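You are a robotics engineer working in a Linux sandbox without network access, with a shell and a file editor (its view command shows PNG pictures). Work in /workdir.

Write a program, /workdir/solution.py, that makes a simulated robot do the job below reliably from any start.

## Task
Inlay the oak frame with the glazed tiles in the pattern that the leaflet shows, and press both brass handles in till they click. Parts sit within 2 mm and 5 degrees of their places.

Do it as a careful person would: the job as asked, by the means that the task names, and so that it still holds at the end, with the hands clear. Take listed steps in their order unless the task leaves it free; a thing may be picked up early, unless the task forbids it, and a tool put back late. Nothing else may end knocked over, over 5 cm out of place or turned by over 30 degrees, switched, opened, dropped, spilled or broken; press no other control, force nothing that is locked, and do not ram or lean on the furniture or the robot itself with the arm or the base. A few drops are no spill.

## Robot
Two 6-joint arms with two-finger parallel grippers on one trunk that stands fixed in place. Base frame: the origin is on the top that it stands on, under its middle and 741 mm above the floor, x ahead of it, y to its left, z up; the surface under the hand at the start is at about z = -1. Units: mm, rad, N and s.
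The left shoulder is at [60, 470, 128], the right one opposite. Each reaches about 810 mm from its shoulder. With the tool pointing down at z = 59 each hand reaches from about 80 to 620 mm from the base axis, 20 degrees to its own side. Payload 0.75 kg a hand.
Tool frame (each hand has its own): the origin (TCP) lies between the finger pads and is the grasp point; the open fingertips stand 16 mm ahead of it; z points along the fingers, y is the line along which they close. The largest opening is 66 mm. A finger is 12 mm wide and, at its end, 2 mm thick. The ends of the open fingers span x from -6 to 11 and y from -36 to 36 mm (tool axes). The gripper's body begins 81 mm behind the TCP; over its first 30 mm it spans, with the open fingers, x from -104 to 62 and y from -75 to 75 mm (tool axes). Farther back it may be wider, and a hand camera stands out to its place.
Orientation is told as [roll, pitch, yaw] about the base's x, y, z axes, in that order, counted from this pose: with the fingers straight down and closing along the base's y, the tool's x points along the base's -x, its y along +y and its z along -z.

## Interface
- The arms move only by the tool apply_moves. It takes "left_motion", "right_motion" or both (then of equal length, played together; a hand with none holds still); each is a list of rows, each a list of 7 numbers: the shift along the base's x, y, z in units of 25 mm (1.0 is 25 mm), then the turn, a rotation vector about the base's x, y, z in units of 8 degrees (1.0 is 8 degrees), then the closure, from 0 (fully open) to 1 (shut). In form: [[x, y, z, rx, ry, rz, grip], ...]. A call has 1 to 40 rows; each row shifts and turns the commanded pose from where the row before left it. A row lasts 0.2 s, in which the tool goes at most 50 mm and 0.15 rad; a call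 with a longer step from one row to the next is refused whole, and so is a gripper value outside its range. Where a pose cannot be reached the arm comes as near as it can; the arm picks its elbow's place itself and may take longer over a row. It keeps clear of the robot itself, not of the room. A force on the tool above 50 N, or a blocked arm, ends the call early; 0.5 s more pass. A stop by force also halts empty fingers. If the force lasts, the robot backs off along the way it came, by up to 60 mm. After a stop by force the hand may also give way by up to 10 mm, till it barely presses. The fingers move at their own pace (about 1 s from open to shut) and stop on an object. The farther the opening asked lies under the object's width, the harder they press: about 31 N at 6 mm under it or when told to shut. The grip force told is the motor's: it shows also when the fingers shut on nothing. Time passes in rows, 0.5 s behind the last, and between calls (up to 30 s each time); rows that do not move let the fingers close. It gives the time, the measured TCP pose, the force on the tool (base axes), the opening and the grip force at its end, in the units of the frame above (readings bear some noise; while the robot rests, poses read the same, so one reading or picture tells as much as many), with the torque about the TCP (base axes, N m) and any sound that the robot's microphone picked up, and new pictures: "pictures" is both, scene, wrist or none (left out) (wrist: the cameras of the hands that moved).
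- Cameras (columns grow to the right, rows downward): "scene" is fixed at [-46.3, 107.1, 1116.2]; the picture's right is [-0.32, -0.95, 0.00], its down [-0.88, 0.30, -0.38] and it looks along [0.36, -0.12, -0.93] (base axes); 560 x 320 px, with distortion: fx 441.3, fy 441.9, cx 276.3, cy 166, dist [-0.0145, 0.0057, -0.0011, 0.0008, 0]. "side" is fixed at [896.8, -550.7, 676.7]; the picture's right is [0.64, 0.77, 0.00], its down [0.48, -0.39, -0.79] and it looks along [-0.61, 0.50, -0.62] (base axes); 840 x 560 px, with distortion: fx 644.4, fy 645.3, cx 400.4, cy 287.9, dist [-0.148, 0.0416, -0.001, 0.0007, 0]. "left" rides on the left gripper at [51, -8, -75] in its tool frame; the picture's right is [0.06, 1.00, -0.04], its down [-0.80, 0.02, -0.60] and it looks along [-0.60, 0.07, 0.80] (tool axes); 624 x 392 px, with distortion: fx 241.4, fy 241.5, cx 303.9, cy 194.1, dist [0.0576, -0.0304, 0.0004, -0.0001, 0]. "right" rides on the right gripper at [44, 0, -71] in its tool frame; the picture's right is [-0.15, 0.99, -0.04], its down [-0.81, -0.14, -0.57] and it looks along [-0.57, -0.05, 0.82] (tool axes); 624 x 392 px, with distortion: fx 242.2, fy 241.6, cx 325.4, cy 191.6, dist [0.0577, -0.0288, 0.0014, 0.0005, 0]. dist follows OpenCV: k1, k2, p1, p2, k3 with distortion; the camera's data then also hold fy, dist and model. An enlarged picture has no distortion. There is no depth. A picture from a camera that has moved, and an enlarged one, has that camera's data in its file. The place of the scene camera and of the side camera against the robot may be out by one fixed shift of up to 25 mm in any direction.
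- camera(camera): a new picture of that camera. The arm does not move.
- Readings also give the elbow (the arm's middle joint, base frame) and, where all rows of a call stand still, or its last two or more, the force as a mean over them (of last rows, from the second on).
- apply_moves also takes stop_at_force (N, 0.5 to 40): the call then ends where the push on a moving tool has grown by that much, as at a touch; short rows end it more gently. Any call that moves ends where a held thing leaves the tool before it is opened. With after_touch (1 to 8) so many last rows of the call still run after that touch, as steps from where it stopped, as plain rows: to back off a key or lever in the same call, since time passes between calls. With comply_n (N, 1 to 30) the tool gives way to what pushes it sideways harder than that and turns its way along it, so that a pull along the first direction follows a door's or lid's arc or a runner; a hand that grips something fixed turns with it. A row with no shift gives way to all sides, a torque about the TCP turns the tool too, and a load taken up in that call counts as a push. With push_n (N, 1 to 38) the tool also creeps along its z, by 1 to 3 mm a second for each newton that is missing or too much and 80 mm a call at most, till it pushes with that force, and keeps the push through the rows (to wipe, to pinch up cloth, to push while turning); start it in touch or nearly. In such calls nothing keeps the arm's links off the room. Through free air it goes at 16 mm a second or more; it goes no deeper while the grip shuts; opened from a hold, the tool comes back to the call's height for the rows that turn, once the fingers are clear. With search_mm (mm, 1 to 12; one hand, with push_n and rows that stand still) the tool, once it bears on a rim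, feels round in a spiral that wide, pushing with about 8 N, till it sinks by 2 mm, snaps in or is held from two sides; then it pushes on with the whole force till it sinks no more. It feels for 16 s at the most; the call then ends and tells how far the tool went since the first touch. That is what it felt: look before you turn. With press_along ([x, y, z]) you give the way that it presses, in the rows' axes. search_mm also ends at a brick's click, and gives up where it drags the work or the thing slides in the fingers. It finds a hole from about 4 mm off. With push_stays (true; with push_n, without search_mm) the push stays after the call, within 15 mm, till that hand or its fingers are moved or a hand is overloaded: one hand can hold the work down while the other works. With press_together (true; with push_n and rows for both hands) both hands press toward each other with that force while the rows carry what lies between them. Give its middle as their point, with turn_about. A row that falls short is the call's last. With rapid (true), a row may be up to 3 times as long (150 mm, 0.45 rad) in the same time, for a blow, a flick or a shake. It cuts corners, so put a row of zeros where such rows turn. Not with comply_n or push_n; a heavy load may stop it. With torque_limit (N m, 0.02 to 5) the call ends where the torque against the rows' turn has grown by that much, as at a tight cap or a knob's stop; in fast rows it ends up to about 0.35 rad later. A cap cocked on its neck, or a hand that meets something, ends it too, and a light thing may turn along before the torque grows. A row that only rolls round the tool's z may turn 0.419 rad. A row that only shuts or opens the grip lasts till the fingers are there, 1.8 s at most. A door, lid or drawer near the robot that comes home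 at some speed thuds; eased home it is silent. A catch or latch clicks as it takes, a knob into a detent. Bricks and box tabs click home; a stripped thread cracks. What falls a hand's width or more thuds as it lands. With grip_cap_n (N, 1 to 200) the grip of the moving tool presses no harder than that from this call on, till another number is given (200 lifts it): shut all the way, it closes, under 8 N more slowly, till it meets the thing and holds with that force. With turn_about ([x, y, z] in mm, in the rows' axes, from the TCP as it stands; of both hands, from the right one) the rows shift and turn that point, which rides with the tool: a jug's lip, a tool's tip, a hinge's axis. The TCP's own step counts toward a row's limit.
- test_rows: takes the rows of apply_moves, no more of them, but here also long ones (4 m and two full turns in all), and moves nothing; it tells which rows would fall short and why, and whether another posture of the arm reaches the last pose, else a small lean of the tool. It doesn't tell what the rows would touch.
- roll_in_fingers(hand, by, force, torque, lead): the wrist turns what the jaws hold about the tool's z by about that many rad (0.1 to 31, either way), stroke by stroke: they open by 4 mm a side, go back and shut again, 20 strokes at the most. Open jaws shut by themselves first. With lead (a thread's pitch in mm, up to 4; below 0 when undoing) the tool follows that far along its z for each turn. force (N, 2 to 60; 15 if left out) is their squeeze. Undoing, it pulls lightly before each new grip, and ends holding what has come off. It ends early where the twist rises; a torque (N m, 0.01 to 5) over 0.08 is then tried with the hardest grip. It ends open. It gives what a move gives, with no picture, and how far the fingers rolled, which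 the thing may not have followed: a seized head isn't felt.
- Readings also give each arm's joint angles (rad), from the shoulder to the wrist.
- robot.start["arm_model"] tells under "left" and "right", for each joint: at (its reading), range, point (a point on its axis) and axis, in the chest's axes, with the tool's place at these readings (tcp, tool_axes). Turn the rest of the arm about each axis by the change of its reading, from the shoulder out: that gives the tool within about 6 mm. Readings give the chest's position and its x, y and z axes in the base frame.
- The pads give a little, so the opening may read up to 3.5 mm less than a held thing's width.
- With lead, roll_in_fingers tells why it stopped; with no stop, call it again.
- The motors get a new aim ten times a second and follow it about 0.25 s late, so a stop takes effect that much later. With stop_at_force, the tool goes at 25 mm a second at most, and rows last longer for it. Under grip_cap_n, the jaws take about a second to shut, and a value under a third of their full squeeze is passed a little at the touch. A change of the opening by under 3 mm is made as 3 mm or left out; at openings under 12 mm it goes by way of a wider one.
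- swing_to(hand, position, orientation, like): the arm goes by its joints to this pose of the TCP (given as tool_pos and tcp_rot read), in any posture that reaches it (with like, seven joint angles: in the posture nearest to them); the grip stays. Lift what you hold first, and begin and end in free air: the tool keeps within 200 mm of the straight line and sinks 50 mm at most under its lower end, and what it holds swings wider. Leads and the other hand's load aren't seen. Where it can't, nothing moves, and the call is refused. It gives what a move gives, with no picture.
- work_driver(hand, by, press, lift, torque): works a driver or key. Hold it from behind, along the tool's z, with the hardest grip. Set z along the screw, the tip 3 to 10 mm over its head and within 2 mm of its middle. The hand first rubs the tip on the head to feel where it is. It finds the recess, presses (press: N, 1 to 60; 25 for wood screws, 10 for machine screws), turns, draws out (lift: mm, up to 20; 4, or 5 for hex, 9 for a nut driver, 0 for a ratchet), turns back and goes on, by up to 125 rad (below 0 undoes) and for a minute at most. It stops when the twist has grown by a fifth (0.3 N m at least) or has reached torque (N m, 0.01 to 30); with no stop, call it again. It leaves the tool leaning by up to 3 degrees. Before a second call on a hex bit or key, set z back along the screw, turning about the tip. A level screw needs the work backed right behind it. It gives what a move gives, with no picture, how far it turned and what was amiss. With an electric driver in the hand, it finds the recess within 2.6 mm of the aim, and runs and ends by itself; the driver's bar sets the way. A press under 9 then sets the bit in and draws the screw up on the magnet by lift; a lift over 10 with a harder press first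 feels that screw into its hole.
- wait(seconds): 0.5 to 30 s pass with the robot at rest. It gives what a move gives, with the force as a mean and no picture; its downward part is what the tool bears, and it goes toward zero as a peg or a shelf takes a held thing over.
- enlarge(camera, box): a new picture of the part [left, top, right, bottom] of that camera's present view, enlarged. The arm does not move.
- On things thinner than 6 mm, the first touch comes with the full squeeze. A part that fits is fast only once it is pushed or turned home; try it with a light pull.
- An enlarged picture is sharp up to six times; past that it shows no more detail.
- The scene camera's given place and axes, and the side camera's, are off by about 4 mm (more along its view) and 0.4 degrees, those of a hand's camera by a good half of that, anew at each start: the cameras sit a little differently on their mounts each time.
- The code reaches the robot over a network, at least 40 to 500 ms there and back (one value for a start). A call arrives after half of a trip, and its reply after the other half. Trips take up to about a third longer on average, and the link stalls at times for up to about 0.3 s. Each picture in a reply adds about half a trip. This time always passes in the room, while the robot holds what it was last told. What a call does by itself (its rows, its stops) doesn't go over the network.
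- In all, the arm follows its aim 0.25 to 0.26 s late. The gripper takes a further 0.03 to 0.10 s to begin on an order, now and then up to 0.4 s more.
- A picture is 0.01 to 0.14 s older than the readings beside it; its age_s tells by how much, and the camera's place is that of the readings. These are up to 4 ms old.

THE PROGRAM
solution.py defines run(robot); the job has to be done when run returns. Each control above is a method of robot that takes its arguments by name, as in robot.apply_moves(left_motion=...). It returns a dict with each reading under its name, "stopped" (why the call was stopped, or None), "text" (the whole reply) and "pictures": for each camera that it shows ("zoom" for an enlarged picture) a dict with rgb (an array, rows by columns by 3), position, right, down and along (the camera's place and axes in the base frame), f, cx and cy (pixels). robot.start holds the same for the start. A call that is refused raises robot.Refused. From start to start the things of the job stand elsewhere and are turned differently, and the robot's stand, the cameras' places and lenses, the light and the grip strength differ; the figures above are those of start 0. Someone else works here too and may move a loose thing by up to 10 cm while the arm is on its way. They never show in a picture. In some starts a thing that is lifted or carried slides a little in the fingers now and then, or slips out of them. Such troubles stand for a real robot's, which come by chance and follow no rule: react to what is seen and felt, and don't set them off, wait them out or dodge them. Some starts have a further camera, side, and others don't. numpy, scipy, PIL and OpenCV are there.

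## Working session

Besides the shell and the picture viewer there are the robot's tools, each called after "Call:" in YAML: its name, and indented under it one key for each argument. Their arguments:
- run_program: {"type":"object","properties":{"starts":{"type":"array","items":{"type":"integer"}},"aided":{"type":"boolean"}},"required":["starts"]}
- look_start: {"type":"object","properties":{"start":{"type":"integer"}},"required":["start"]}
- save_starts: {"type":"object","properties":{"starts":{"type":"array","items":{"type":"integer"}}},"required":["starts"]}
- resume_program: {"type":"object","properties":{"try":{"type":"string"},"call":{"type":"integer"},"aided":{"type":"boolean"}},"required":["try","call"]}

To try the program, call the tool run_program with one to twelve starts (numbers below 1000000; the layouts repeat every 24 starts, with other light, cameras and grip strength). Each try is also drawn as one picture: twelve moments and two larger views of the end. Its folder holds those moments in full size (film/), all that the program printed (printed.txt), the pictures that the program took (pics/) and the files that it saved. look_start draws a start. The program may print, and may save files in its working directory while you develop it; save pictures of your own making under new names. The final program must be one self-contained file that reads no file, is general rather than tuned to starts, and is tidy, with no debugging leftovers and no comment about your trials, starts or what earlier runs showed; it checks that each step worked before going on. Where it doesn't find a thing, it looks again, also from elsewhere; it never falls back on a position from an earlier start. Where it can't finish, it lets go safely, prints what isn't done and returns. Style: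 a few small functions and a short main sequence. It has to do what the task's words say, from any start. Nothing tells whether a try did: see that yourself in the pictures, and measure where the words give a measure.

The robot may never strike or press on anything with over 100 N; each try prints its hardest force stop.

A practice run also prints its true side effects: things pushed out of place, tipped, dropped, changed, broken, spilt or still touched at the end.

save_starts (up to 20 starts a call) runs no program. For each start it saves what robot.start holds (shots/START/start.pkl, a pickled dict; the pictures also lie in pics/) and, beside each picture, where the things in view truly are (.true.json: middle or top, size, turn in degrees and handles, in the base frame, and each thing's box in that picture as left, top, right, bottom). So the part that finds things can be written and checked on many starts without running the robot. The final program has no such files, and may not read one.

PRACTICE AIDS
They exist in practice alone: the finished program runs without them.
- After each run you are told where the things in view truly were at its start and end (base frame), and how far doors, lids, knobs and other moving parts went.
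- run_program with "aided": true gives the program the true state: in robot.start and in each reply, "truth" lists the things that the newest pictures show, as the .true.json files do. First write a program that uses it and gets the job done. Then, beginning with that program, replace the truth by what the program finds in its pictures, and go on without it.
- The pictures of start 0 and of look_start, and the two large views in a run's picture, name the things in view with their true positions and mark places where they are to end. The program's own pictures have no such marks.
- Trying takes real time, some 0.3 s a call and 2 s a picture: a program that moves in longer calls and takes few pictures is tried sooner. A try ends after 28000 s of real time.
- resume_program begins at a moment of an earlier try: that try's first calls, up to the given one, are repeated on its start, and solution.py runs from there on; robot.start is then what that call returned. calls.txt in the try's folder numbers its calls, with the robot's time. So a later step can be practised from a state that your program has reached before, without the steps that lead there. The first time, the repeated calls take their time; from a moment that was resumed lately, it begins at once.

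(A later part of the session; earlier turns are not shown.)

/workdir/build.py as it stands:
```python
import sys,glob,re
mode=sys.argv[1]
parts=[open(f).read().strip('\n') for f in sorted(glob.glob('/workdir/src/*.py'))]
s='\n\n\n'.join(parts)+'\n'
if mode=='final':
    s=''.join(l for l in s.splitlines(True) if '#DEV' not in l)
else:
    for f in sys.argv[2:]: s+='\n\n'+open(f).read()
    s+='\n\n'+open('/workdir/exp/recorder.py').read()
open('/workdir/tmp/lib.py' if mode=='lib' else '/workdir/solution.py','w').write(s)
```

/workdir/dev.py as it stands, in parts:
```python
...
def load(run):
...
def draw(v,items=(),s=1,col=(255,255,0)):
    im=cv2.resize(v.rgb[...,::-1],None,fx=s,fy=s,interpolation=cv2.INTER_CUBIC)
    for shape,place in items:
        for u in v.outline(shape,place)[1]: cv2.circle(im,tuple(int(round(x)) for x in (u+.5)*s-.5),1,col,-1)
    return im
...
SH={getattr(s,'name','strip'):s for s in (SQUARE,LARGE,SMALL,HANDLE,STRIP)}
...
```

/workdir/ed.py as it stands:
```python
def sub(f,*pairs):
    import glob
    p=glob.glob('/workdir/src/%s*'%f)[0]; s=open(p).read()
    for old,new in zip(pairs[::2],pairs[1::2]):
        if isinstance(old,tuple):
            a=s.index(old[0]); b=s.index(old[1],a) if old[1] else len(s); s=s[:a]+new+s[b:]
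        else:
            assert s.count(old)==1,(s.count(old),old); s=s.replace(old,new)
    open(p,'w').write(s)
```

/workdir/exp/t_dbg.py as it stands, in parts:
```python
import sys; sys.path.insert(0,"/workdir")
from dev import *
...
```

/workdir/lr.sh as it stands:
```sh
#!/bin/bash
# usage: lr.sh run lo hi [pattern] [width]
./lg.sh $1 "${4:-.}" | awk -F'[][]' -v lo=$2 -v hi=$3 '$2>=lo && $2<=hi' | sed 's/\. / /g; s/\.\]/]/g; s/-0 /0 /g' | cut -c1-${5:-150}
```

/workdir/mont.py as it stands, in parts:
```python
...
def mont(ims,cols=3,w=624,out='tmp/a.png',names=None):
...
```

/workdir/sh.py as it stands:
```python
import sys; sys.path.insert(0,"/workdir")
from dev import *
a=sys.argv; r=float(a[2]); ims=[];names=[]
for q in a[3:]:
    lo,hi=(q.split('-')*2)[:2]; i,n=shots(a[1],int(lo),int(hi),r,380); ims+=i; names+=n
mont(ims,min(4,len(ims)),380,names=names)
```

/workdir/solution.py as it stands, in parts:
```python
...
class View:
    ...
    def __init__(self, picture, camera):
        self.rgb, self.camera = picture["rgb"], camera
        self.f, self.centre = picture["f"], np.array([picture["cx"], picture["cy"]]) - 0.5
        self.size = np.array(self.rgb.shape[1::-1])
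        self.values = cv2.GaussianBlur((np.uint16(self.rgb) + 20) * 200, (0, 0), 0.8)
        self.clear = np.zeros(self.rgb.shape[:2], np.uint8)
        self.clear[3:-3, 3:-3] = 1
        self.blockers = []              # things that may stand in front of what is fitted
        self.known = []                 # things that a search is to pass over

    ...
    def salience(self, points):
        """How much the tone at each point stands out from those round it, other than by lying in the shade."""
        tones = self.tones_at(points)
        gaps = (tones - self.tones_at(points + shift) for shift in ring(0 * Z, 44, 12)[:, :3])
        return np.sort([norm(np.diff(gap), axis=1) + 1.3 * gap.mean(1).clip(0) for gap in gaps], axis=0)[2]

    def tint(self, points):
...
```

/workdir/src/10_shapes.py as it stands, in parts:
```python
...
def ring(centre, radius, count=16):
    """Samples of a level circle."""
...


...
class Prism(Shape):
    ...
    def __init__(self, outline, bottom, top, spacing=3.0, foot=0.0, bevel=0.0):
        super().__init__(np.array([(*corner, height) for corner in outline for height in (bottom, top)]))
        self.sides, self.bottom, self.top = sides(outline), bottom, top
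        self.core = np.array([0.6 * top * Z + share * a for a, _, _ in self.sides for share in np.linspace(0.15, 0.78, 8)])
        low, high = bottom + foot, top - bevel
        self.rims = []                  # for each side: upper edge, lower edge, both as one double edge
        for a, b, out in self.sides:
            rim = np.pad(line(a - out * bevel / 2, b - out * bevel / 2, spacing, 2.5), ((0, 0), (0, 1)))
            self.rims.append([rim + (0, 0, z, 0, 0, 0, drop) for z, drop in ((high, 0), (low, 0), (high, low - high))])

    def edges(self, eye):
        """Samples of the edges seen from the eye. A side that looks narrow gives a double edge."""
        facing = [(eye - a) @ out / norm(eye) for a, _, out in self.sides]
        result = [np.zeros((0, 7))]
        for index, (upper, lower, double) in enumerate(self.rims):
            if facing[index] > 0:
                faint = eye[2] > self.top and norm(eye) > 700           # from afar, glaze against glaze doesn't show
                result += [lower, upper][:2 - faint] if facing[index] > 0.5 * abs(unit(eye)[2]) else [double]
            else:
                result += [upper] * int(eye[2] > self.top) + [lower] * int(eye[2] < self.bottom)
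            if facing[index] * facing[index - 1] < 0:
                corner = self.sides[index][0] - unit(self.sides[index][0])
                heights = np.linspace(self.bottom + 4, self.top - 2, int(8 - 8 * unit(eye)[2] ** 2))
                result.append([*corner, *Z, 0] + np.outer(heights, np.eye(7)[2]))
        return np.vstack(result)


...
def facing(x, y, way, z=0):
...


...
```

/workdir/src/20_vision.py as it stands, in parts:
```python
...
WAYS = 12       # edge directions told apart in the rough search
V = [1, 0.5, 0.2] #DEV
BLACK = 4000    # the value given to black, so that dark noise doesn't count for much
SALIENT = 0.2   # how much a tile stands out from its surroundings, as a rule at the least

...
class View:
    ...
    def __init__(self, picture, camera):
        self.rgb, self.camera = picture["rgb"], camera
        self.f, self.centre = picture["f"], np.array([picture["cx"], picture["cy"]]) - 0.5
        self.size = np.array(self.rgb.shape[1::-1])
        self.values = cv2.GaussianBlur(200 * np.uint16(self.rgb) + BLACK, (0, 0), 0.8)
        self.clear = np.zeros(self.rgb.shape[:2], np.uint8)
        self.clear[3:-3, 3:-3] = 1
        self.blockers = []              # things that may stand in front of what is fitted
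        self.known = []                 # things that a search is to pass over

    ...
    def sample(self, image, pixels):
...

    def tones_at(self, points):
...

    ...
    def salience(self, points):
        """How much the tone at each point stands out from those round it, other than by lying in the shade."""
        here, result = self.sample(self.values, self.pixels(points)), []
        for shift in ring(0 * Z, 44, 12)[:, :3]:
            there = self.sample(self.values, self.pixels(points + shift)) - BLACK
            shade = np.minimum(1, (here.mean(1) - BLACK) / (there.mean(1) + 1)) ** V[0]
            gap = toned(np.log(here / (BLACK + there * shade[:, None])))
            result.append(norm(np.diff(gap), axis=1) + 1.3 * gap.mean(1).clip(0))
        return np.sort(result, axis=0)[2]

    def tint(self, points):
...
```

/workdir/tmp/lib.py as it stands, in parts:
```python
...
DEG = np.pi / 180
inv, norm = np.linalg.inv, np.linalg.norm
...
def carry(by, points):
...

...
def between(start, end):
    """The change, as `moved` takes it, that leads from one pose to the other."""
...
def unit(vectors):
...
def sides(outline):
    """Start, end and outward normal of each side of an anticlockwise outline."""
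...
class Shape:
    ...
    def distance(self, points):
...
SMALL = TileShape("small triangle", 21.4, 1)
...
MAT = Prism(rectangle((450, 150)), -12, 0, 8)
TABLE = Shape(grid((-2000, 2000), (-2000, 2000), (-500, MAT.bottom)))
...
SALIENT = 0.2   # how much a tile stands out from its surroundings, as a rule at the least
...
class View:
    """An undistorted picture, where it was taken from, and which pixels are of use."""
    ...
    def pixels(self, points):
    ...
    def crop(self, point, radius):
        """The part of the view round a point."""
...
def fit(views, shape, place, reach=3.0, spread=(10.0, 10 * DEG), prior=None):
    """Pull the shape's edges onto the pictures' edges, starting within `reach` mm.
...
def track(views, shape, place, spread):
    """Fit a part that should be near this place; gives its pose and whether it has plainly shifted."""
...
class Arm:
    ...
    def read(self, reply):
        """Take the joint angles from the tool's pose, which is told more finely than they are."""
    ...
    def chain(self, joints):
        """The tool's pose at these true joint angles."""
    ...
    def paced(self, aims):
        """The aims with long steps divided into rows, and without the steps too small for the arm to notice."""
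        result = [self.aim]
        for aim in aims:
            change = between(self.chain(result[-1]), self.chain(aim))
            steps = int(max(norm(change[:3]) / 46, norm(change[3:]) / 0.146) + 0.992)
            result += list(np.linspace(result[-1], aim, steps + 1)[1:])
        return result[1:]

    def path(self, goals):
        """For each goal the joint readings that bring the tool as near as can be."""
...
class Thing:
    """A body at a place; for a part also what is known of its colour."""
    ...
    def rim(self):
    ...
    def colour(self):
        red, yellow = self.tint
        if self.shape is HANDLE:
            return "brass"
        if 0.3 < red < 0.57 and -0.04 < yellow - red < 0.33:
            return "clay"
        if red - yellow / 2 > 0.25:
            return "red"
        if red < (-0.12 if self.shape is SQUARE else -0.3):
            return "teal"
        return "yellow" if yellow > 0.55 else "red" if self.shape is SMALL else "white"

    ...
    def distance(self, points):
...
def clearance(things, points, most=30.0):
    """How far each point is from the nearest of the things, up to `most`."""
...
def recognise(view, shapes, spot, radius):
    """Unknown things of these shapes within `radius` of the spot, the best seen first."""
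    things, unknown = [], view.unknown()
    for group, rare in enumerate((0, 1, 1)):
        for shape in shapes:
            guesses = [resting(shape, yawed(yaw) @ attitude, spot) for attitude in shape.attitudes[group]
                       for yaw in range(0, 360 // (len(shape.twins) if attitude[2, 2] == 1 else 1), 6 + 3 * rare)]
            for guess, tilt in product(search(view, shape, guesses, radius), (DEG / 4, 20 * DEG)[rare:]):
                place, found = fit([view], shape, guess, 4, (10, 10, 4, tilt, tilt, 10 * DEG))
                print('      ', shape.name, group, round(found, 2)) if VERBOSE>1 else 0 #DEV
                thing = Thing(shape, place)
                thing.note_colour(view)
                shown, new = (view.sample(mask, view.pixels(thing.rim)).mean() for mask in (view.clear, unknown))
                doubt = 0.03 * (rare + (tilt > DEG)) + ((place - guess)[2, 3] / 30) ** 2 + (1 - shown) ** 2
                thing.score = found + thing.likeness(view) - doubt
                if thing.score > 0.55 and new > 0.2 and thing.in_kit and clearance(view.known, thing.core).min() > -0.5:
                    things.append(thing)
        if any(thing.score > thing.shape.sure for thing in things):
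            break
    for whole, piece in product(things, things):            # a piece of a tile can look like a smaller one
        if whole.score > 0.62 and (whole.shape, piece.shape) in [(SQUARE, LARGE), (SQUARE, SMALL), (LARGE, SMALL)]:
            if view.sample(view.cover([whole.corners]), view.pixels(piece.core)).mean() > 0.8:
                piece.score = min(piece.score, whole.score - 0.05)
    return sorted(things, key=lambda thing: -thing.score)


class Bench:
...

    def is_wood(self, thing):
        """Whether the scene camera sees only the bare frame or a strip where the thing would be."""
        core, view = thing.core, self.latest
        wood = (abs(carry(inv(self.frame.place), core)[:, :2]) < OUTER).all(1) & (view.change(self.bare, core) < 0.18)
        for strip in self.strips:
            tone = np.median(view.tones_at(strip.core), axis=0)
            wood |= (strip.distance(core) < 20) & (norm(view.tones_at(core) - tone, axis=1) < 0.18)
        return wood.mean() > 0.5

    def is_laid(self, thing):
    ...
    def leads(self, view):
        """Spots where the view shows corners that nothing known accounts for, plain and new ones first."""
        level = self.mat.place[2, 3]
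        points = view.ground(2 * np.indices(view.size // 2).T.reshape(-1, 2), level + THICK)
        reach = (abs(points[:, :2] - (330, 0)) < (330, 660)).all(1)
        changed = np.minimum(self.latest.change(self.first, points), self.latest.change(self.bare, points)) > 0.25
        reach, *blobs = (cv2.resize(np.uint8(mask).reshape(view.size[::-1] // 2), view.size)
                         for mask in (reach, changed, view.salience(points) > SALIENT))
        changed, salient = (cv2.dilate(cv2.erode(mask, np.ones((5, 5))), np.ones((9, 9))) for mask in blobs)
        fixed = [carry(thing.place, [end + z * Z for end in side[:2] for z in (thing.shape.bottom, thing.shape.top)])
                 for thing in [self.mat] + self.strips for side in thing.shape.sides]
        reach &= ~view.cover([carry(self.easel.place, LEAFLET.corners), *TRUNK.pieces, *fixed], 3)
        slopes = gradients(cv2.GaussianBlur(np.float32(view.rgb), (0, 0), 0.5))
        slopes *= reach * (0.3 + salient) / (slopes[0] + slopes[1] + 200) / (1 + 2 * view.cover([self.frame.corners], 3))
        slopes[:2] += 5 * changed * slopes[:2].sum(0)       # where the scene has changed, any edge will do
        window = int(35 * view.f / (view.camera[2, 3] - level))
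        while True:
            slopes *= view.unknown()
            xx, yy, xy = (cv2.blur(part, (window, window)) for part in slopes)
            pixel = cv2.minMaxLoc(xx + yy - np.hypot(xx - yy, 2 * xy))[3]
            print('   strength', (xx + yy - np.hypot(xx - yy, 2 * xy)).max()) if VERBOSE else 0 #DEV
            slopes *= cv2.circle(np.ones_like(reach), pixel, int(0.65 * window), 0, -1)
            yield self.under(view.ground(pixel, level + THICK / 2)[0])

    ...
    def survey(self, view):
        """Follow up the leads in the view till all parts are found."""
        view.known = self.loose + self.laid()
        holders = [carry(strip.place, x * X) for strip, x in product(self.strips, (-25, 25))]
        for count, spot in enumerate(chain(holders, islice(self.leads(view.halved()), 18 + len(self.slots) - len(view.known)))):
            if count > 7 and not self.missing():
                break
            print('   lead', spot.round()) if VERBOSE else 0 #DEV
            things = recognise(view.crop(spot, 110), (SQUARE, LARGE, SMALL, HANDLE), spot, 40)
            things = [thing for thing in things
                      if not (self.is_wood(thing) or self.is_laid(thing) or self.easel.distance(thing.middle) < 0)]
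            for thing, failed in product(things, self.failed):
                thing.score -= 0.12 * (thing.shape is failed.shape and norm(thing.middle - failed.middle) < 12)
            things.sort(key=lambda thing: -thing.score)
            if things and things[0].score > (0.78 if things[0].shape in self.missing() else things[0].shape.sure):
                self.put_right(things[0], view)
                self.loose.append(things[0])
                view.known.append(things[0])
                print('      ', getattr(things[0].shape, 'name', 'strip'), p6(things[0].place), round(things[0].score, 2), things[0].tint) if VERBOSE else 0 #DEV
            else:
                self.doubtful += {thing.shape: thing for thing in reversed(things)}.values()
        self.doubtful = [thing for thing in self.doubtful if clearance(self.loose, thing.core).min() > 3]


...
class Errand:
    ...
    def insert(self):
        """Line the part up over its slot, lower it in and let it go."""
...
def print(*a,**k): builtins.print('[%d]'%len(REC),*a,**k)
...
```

View /workdir/tmp/a.png

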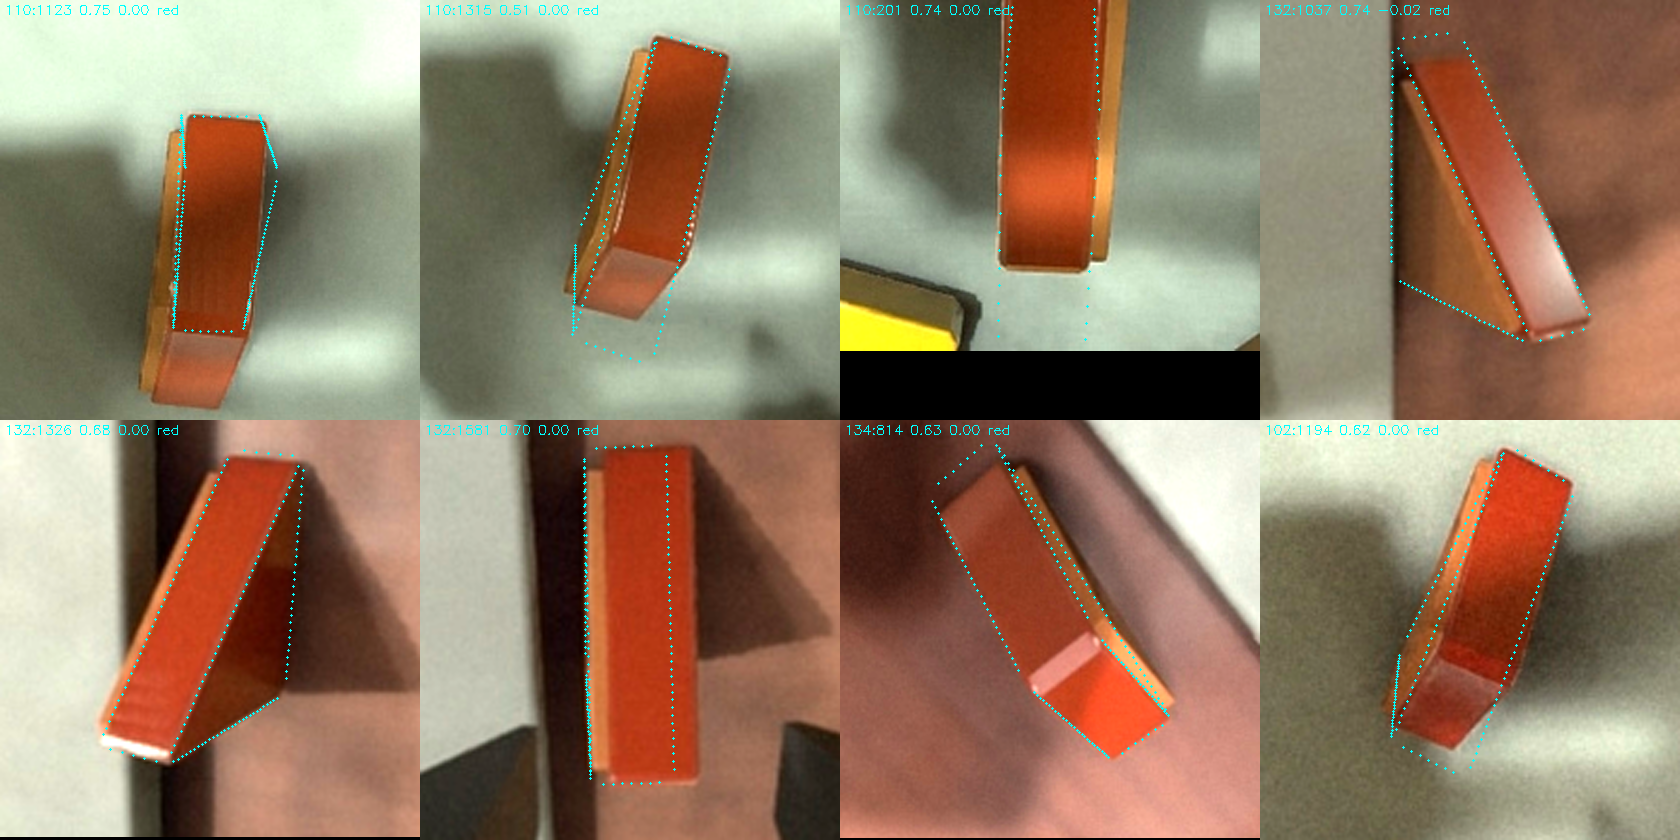

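```bash
cd /workdir && python3 - <<'E'
from ed import sub
sub('20',('        here, result = self.sample(self.values','        return np.sort(result, axis=0)[2]\n'),'@@')
s=open('src/20_vision.py').read()
s=s.replace('@@        return np.sort(result, axis=0)[2]\n','@@').replace('@@','''        tones = self.tones_at(points)
        gaps = (tones - self.tones_at(points + shift) for shift in ring(0 * Z, 44, 12)[:, :3])
        return np.sort([norm(np.diff(gap), axis=1) + 1.3 * gap.mean(1).clip(0) for gap in gaps], axis=0)[2]
''').replace('200 * np.uint16(self.rgb) + BLACK','(np.uint16(self.rgb) + 20) * 200').replace("BLACK = 4000    # the value given to black, so that dark noise doesn't count for much\n",'').replace('V = [1, 0.5, 0.2]','V = [4, 0.5, 0.4, 1, 8]')
open('src/20_vision.py','w').write(s)
sub('10','''        self.rims = []                  # for each side: upper edge, lower edge, both as one double edge
''','''        self.rims = []                  # for each side: upper edge, lower edge, both as one double edge, the foot's edge
''','''            self.rims.append([rim + (0, 0, z, 0, 0, 0, drop) for z, drop in ((high, 0), (low, 0), (high, low - high))])
''','''            self.rims.append([rim + (0, 0, z, 0, 0, 0, drop) for z, drop in ((high, 0), (low, 0), (high, low - high))]
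                             + [rim[1:-1] + (*(bottom * Z - 0.4 * foot * out), 0, 0, 0, 0)])
''',('        for index, (upper, lower, double) in enumerate','            if facing[index] * facing[index - 1]'),
'''        for index, (upper, lower, double, sole) in enumerate(self.rims):
            narrow = abs(facing[index]) < 0.5 * abs(unit(eye)[2])
            if facing[index] > 0:
                faint = eye[2] > self.top and norm(eye) > 700           # from afar, glaze against glaze doesn't show
                result += [double] if narrow else [lower] if faint else [lower, upper]
                result += [sole] * int(V[3] and 0 < unit(eye)[2] < 0.4 * facing[index])
            else:
                result += [upper] * int(eye[2] > self.top) + [lower if narrow or not V[3] else sole] * int(eye[2] < self.bottom)
''','int(8 - 8 * unit(eye)[2] ** 2)','int(V[4] - V[4] * unit(eye)[2] ** 2)')
sub('50','(10, 10, 4, tilt, tilt, 10 * DEG)','(10, 10, V[0] if tilt < DEG else 4, tilt, tilt, 10 * DEG)')
E
sed -n 60,100p src/10_shapes.py; sed -i 's/^dev.V\[:3\].*//' exp/t_dbg.py; python3 exp/t_dbg.py 110:1123 110:1315 110:201 132:1037 132:1326 132:1581 134:814 102:1194
```

```text
    def hides(self, points, eye):
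        """Which of the points the body keeps from the eye."""
        hidden = False
        for planes in self.planes:
            outside, nearing = points @ planes[:3] + planes[3] - 0.4, unit(points - eye) @ planes[:3] + 1e-9
            enter = np.where(nearing > 0, outside / nearing, 3).max(1)
            hidden |= enter < np.where(nearing < 0, outside / nearing, 999).min(1)
        return hidden


class Prism(Shape):
    """An upright body on an anticlockwise outline, maybe on a foot and with a bevel round its top."""

    def __init__(self, outline, bottom, top, spacing=3.0, foot=0.0, bevel=0.0):
        super().__init__(np.array([(*corner, height) for corner in outline for height in (bottom, top)]))
        self.sides, self.bottom, self.top = sides(outline), bottom, top
        self.core = np.array([0.6 * top * Z + share * a for a, _, _ in self.sides for share in np.linspace(0.15, 0.78, 8)])
        low, high = bottom + foot, top - bevel
        self.rims = []                  # for each side: upper edge, lower edge, both as one double edge, the foot's edge
        for a, b, out in self.sides:
            rim = np.pad(line(a - out * bevel / 2, b - out * bevel / 2, spacing, 2.5), ((0, 0), (0, 1)))
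            self.rims.append([rim + (0, 0, z, 0, 0, 0, drop) for z, drop in ((high, 0), (low, 0), (high, low - high))]
                             + [rim[1:-1] + (*(bottom * Z - 0.4 * foot * out), 0, 0, 0, 0)])

    def edges(self, eye):
        """Samples of the edges seen from the eye. A side that looks narrow gives a double edge."""
        facing = [(eye - a) @ out / norm(eye) for a, _, out in self.sides]
        result = [np.zeros((0, 7))]
        for index, (upper, lower, double, sole) in enumerate(self.rims):
            narrow = abs(facing[index]) < 0.5 * abs(unit(eye)[2])
            if facing[index] > 0:
                faint = eye[2] > self.top and norm(eye) > 700           # from afar, glaze against glaze doesn't show
                result += [double] if narrow else [lower] if faint else [lower, upper]
                result += [sole] * int(V[3] and 0 < unit(eye)[2] < 0.4 * facing[index])
            else:
                result += [upper] * int(eye[2] > self.top) + [lower if narrow or not V[3] else sole] * int(eye[2] < self.bottom)
            if facing[index] * facing[index - 1] < 0:
                corner = self.sides[index][0] - unit(self.sides[index][0])
                heights = np.linspace(self.bottom + 4, self.top - 2, int(V[4] - V[4] * unit(eye)[2] ** 2))
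                result.append([*corner, *Z, 0] + np.outer(heights, np.eye(7)[2]))
110:1123 [ 261.9 -209.1   13.8  -89.6   45.    45.1] -0.1 [0.74 0.61]
110:1315 [ 271.9 -180.8   10.   -90.1   45.  -145.5] -3.9 [0.66 0.56]
110:201 [ 267.4 -196.9   29.7  -90.    -0.  -135.7] -0.8 [0.77 0.68]
132:1037 [314.5 509.    6.6 -90.2  44.9 179.1] 5.6 [0.57 0.43]
132:1326 [316.2 501.9  -0.4 -90.2 -44.9  -1.8] -1.4 [0.83 0.48]
132:1581 [314.1 501.3   3.8 -89.9 -45.   -1.7] 2.8 [0.88 0.53]
134:814 [194.1 -31.5   6.1  89.9   0.  -97.7] 0.5 [0.89 0.47]
102:1194 [ 282.3 -202.3   15.4  -90.    45.  -152. ] -3.6 [0.9  0.48]
```

View /workdir/tmp/a.png

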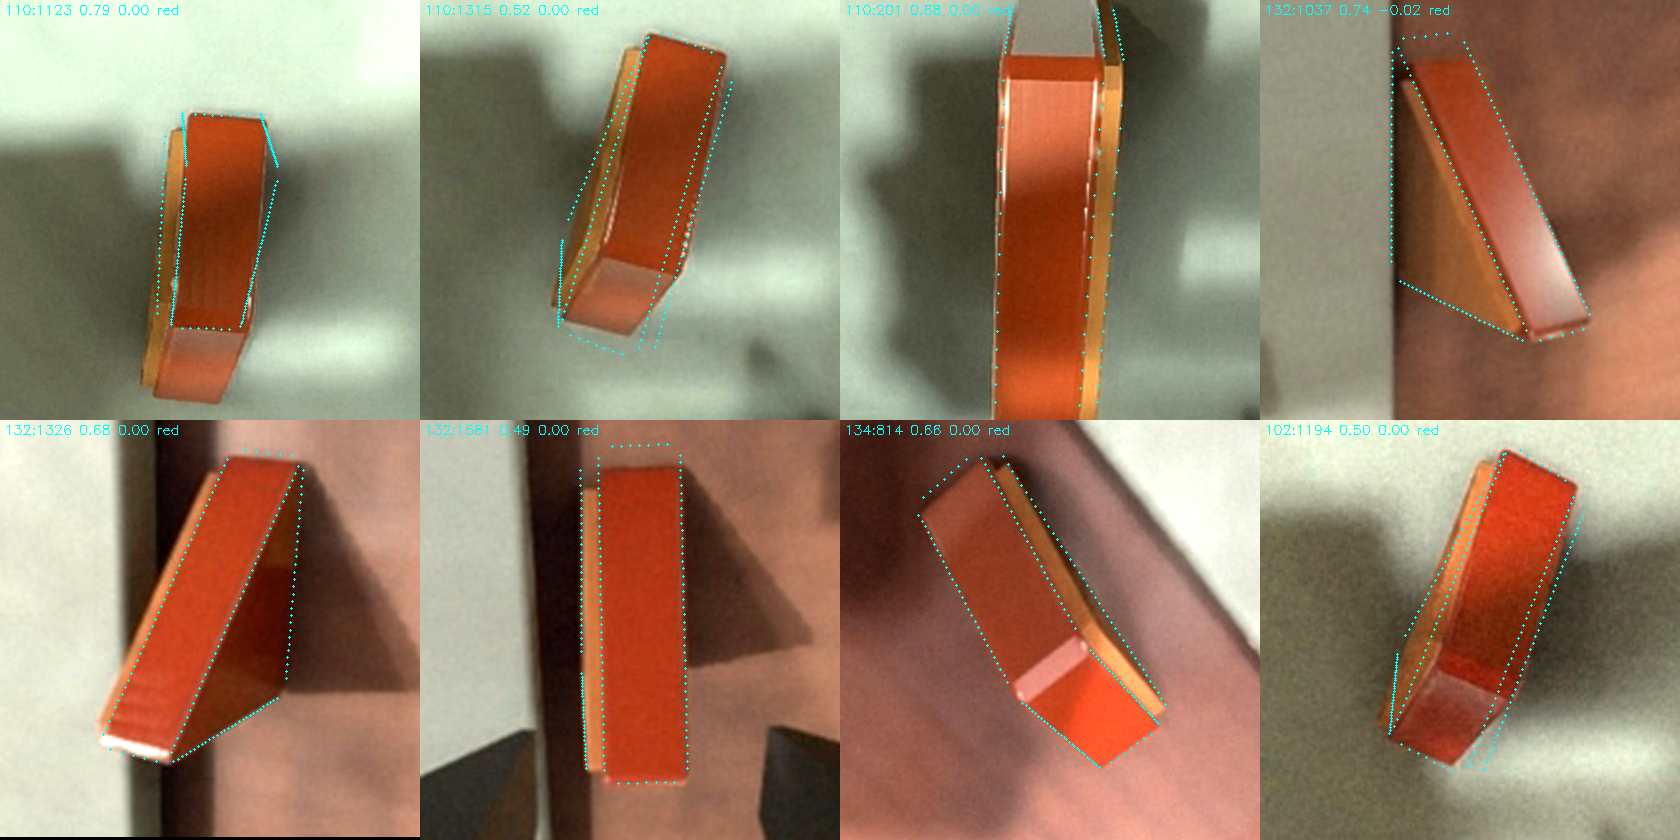

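```bash
cd /workdir && cat > exp/t_dbg2.py <<'E'
import sys; sys.path.insert(0,"/workdir")
from dev import *
st,rec,K,view=load('023_start134'); ims=[]
for name in ('small triangle','large triangle'):
  for k in [k for k in K if k['tag']=='inspect' and k['shape']==name and k['found']>.96 and k['place'][2,2]>.99][:4:2]:
    v=view(k); sh=SH[name]; xs=np.arange(-36,36,.1); ys=np.arange(-19,19,.1)
    P=np.stack([*np.meshgrid(xs,ys),np.full((len(ys),len(xs)),12.6)],-1)
    im=cv2.remap(v.rgb[...,::-1].copy(),v.pixels(carry(k['place'],P)).astype(np.float32),None,cv2.INTER_CUBIC)
    cv2.polylines(im,[np.int32([((a[:2]+(36,19))*10).round() for a,_,_ in sh.sides])],True,(255,255,0)); ims.append(im)
mont(ims,2,720)
E
python3 exp/t_dbg2.py
```

```text
(no output)
```

View /workdir/tmp/a.png

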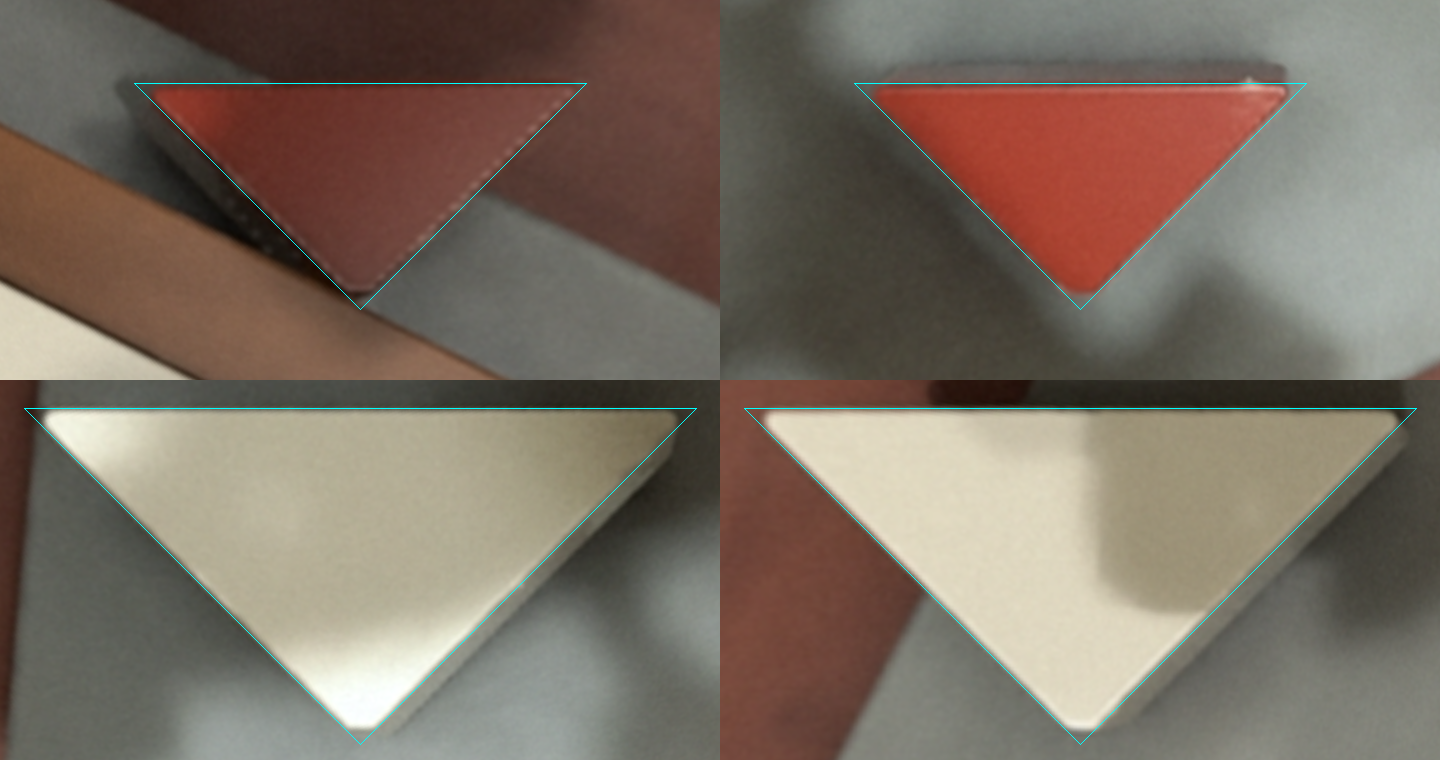

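```bash
cd /workdir && python3 - <<'E'
from ed import sub
sub('10','''                corner = self.sides[index][0] - unit(self.sides[index][0])
''','''                corner, after, _ = self.sides[index]
                corner = corner + unit(after - corner) + unit(self.sides[index - 1][0] - corner)       # it is cut off
''')
E
python3 - <<'E'
import pickle
H=pickle.load(open('tmp/hard.pkl','rb'))
bad={'108:814','116:1400','116:1812','116:1895','116:1898','140:1801','140:1804','132:1134','140:1549'}
import numpy as np
H=[h for h in H if h['run'][-3:]+':%d'%h['call'] not in bad and abs(h['spot'][1])<560 and (h['found']>.45 or h['run']=='023_start132' or h['call']==1237)]
pickle.dump(H,open('tmp/hard.pkl','wb')); print(len(H))
E
OMP_NUM_THREADS=1 python3 -u exp/t_hard.py '[(4,.5,.4,0,8),(4,.5,.4,1,8),(.5,.5,.4,1,8),(4,.5,.4,1,14),(4,.8,.4,1,8),(4,.5,.6,1,8),(.5,.5,.4,1,14)]'
```

```text
227
142 133 398.69158387184143
(4, 0.5, 0.4, 0, 8) 0.861 9 1
(4, 0.5, 0.4, 1, 8) 0.88 2 1
(0.5, 0.5, 0.4, 1, 8) 0.88 2 1
(4, 0.5, 0.4, 1, 14) 0.883 3 1
(4, 0.8, 0.4, 1, 8) 0.881 2 1
(4, 0.5, 0.6, 1, 8) 0.865 5 3
(0.5, 0.5, 0.4, 1, 14) 0.881 3 1
```

```bash
cd /workdir && python3 - <<'E'
from ed import sub
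sub('20','V = [4, 0.5, 0.4, 1, 8] #DEV\n','','** -V[1] ','** -0.5 ','clip(0, V[2])','clip(0, 2 * SALIENT)')
sub('10','int(V[3] and 0 <','int(0 <','narrow or not V[3] else','narrow else','int(V[4] - V[4] *','int(11 - 11 *')
sub('50','V[0] if tilt < DEG else 4','4')
E
cat > exp/t_hard2.py <<'E'
import sys; sys.path.insert(0,"/workdir")
from dev import *
from multiprocessing import Pool
cv2.setNumThreads(1)
H=pickle.load(open('tmp/hard.pkl','rb'))
def mk(h):
    v=View(dict(h,rgb=cv2.imdecode(h['jpg'],1)),h['camera']); v.clear=cv2.imdecode(h['clear'],0); return v
def go(h):
    v=mk(h); sh=SH[h['shape']]; G=[h['prior']]+[t.place for t in recognise(v,[sh],h['spot'],28)[:3]]
    F=[fit([v],sh,g,4) for g in G]; g=[Thing(TABLE,h['mat']),Thing(MAT,h['mat'])]
    return [(p,f,clearance(g,carry(p,sh.corners)).min()) for p,f in F]
with Pool(2) as p: R=p.map(go,H,1)
ims=[];names=[]
for h,F in zip(H,R):
    if h['spot'][2]>h['mat'][2,3]+2: continue
    a=max(F,key=lambda q:q[1]); b=max(F,key=lambda q:q[1]-(q[2]/20)**2)
    if abs(a[2])>4 or a[1]<.75:
        v=mk(h); sh=SH[h['shape']]; c=v.crop(carry(b[0],sh.middle),45); ims.append(draw(c,[(sh,b[0])],200/c.size[0])[:200]); names.append('%s:%d %d %d|%d %d'%(h['run'][-3:],h['call'],100*a[1],a[2],100*b[1],b[2]))
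mont(ims[:32],8,200,names=names)
E
OMP_NUM_THREADS=1 python3 -u exp/t_hard2.py
```

```text
(no output)
```

View /workdir/tmp/a.png

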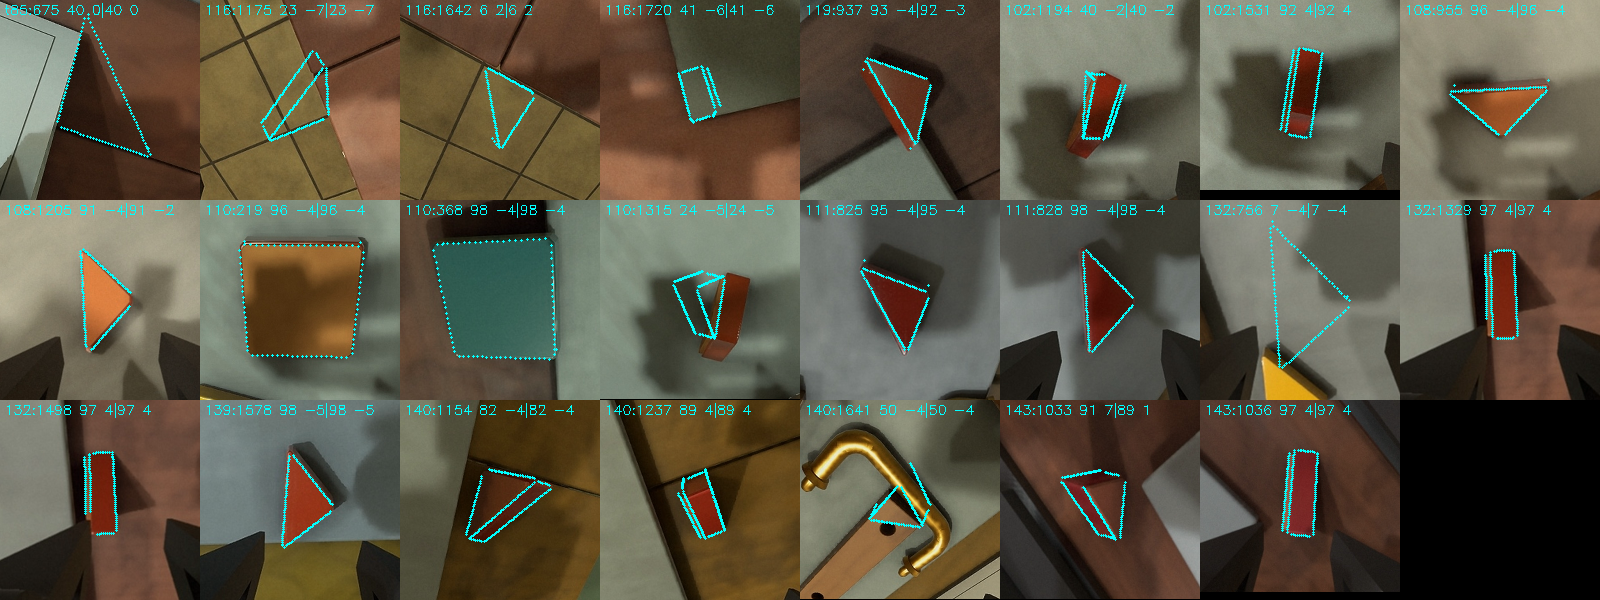

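```bash
cd /workdir && python3 - <<'E'
from ed import sub
sub('30',('        result = [self.aim]\n        for aim in aims','        return result[1:]'),'''        result, aims = [self.aim], list(aims)
        while aims:
            change = between(self.chain(result[-1]), self.chain(aims[0]))
            length = max(norm(change[:3]) / 46, norm(change[3:]) / 0.146)
            if length > 1:
                aims[:1] = np.linspace(result[-1], aims[0], int(length) + 2)[1:]
            else:
                result += [aims.pop(0)] * int(length > 0.008)
''')
sub('50','else "red" if self.shape is SMALL else "white"','else "white"',
'reach = (abs(points[:, :2] - (330, 0)) < (330, 660)).all(1)','reach = self.on_table(points)',
'''    def is_wood(self''','''    def on_table(self, points):
        return (abs(carry(inv(self.mat.place), points)[..., :2]) < (585, 330)).all(-1) & (self.easel.distance(points) > 0)

    def is_wood(self''',
'''            things = [thing for thing in things
                      if not (self.is_wood(thing) or self.is_laid(thing) or self.easel.distance(thing.middle) < 0)]
''','''            things = [thing for thing in things if self.on_table(thing.middle) and not (self.is_wood(thing) or self.is_laid(thing))]
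''')
E
python3 - <<'E'
import sys; sys.path.insert(0,"/workdir")
from dev import *
st,rec,K,view=load('023_start132')
for k in K:
    if k['tag']=='again' and 'prior' in k and Thing(SH[k['shape']],k['prior']).on_edge: track([view(k)],SH[k['shape']],k['prior'],(1.5,1.5,.3,*SMALL.play[3:]))
E
./lr.sh 023_start114 1050 1180 'NEXT|plan|measure|TROUBLE|inspect' 170; python3 sh.py 023_start114 200 1085-1086 1139-1140 1228-1229 1407-1408
```

```text
      track 0.51 0.98 [ 0.6  0.6  0.5 -0.5 -0.7  5.1]
      track 0.98 0.98 [-0.2 -0.4  2.2 -2.  -1.9 -1.7]
      track 0.97 0.97 [ 0.  -0.4 -0.2 -1.   1.6 -1.8]
      track 0.98 0.98 [-0.9 -0.1  2.1  0.6 -4.2 -0.7]
      track 0.98 0.98 [-0.3 -0.1  1.6  0.2 -1.2 -0.3]
      track 0.97 0.97 [-0.8 -0.7  2.9 -1.2 -2.5 -2. ]
[1068] NEXT brass handle [442.5 124.1 15 1.6 4.3 89.9] [0.24 0.72]
[1073] inspect l 0.95 [443.1 126.1 15.8 1.7 6.1 91.5] [0.3 -1.8 -7.1 0 0 0] [0.18 0.7]
[1073] plan 0 left cost 2.5 pick [444.2 126.8 53.1 -1.7 -6.1 -88.5] [0 0 0] put [295.7 176.2 59.1 0 0 2]
[1086] TROUBLE the frame is not where it was ['insert', 'align', 'measure', 'frame_views', 'correction']
[1116] NEXT brass handle [436.4 125.1 29.5 128 -2 92.5] [0.22 0.71]
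[1119] inspect l 0.92 [443.2 126.6 12.4 1.3 0.5 91.4] [-0.1 0.1 0.4 0 0 0] [0.22 0.7]
[1119] plan 0 left cost 2.8 pick [444.1 123.7 49.6 -1.3 -0.5 -88.6] [0 0 0] put [295.7 176.2 59.1 0 0 2]
[1122] inspect l 0.74 [443.4 127.9 16.2 2.3 6.6 91.8] [-0.1 -2.6 -8.9 0 0 0] [0.17 0.69]
[1122] plan 0 left cost 2.5 pick [444.9 128.9 53.5 -2.3 -6.6 -88.2] [0 0 0] put [295.7 176.2 59.1 0 0 2]
[1140] TROUBLE the frame is not where it was ['insert', 'align', 'measure', 'frame_views', 'correction']
[1170] NEXT brass handle [435.1 125.2 31.1 128.1 -0.3 92] [0.24 0.7]
[1173] TROUBLE a handle is not where it was seen ['look_over', 'look_from', 'inspect']
```

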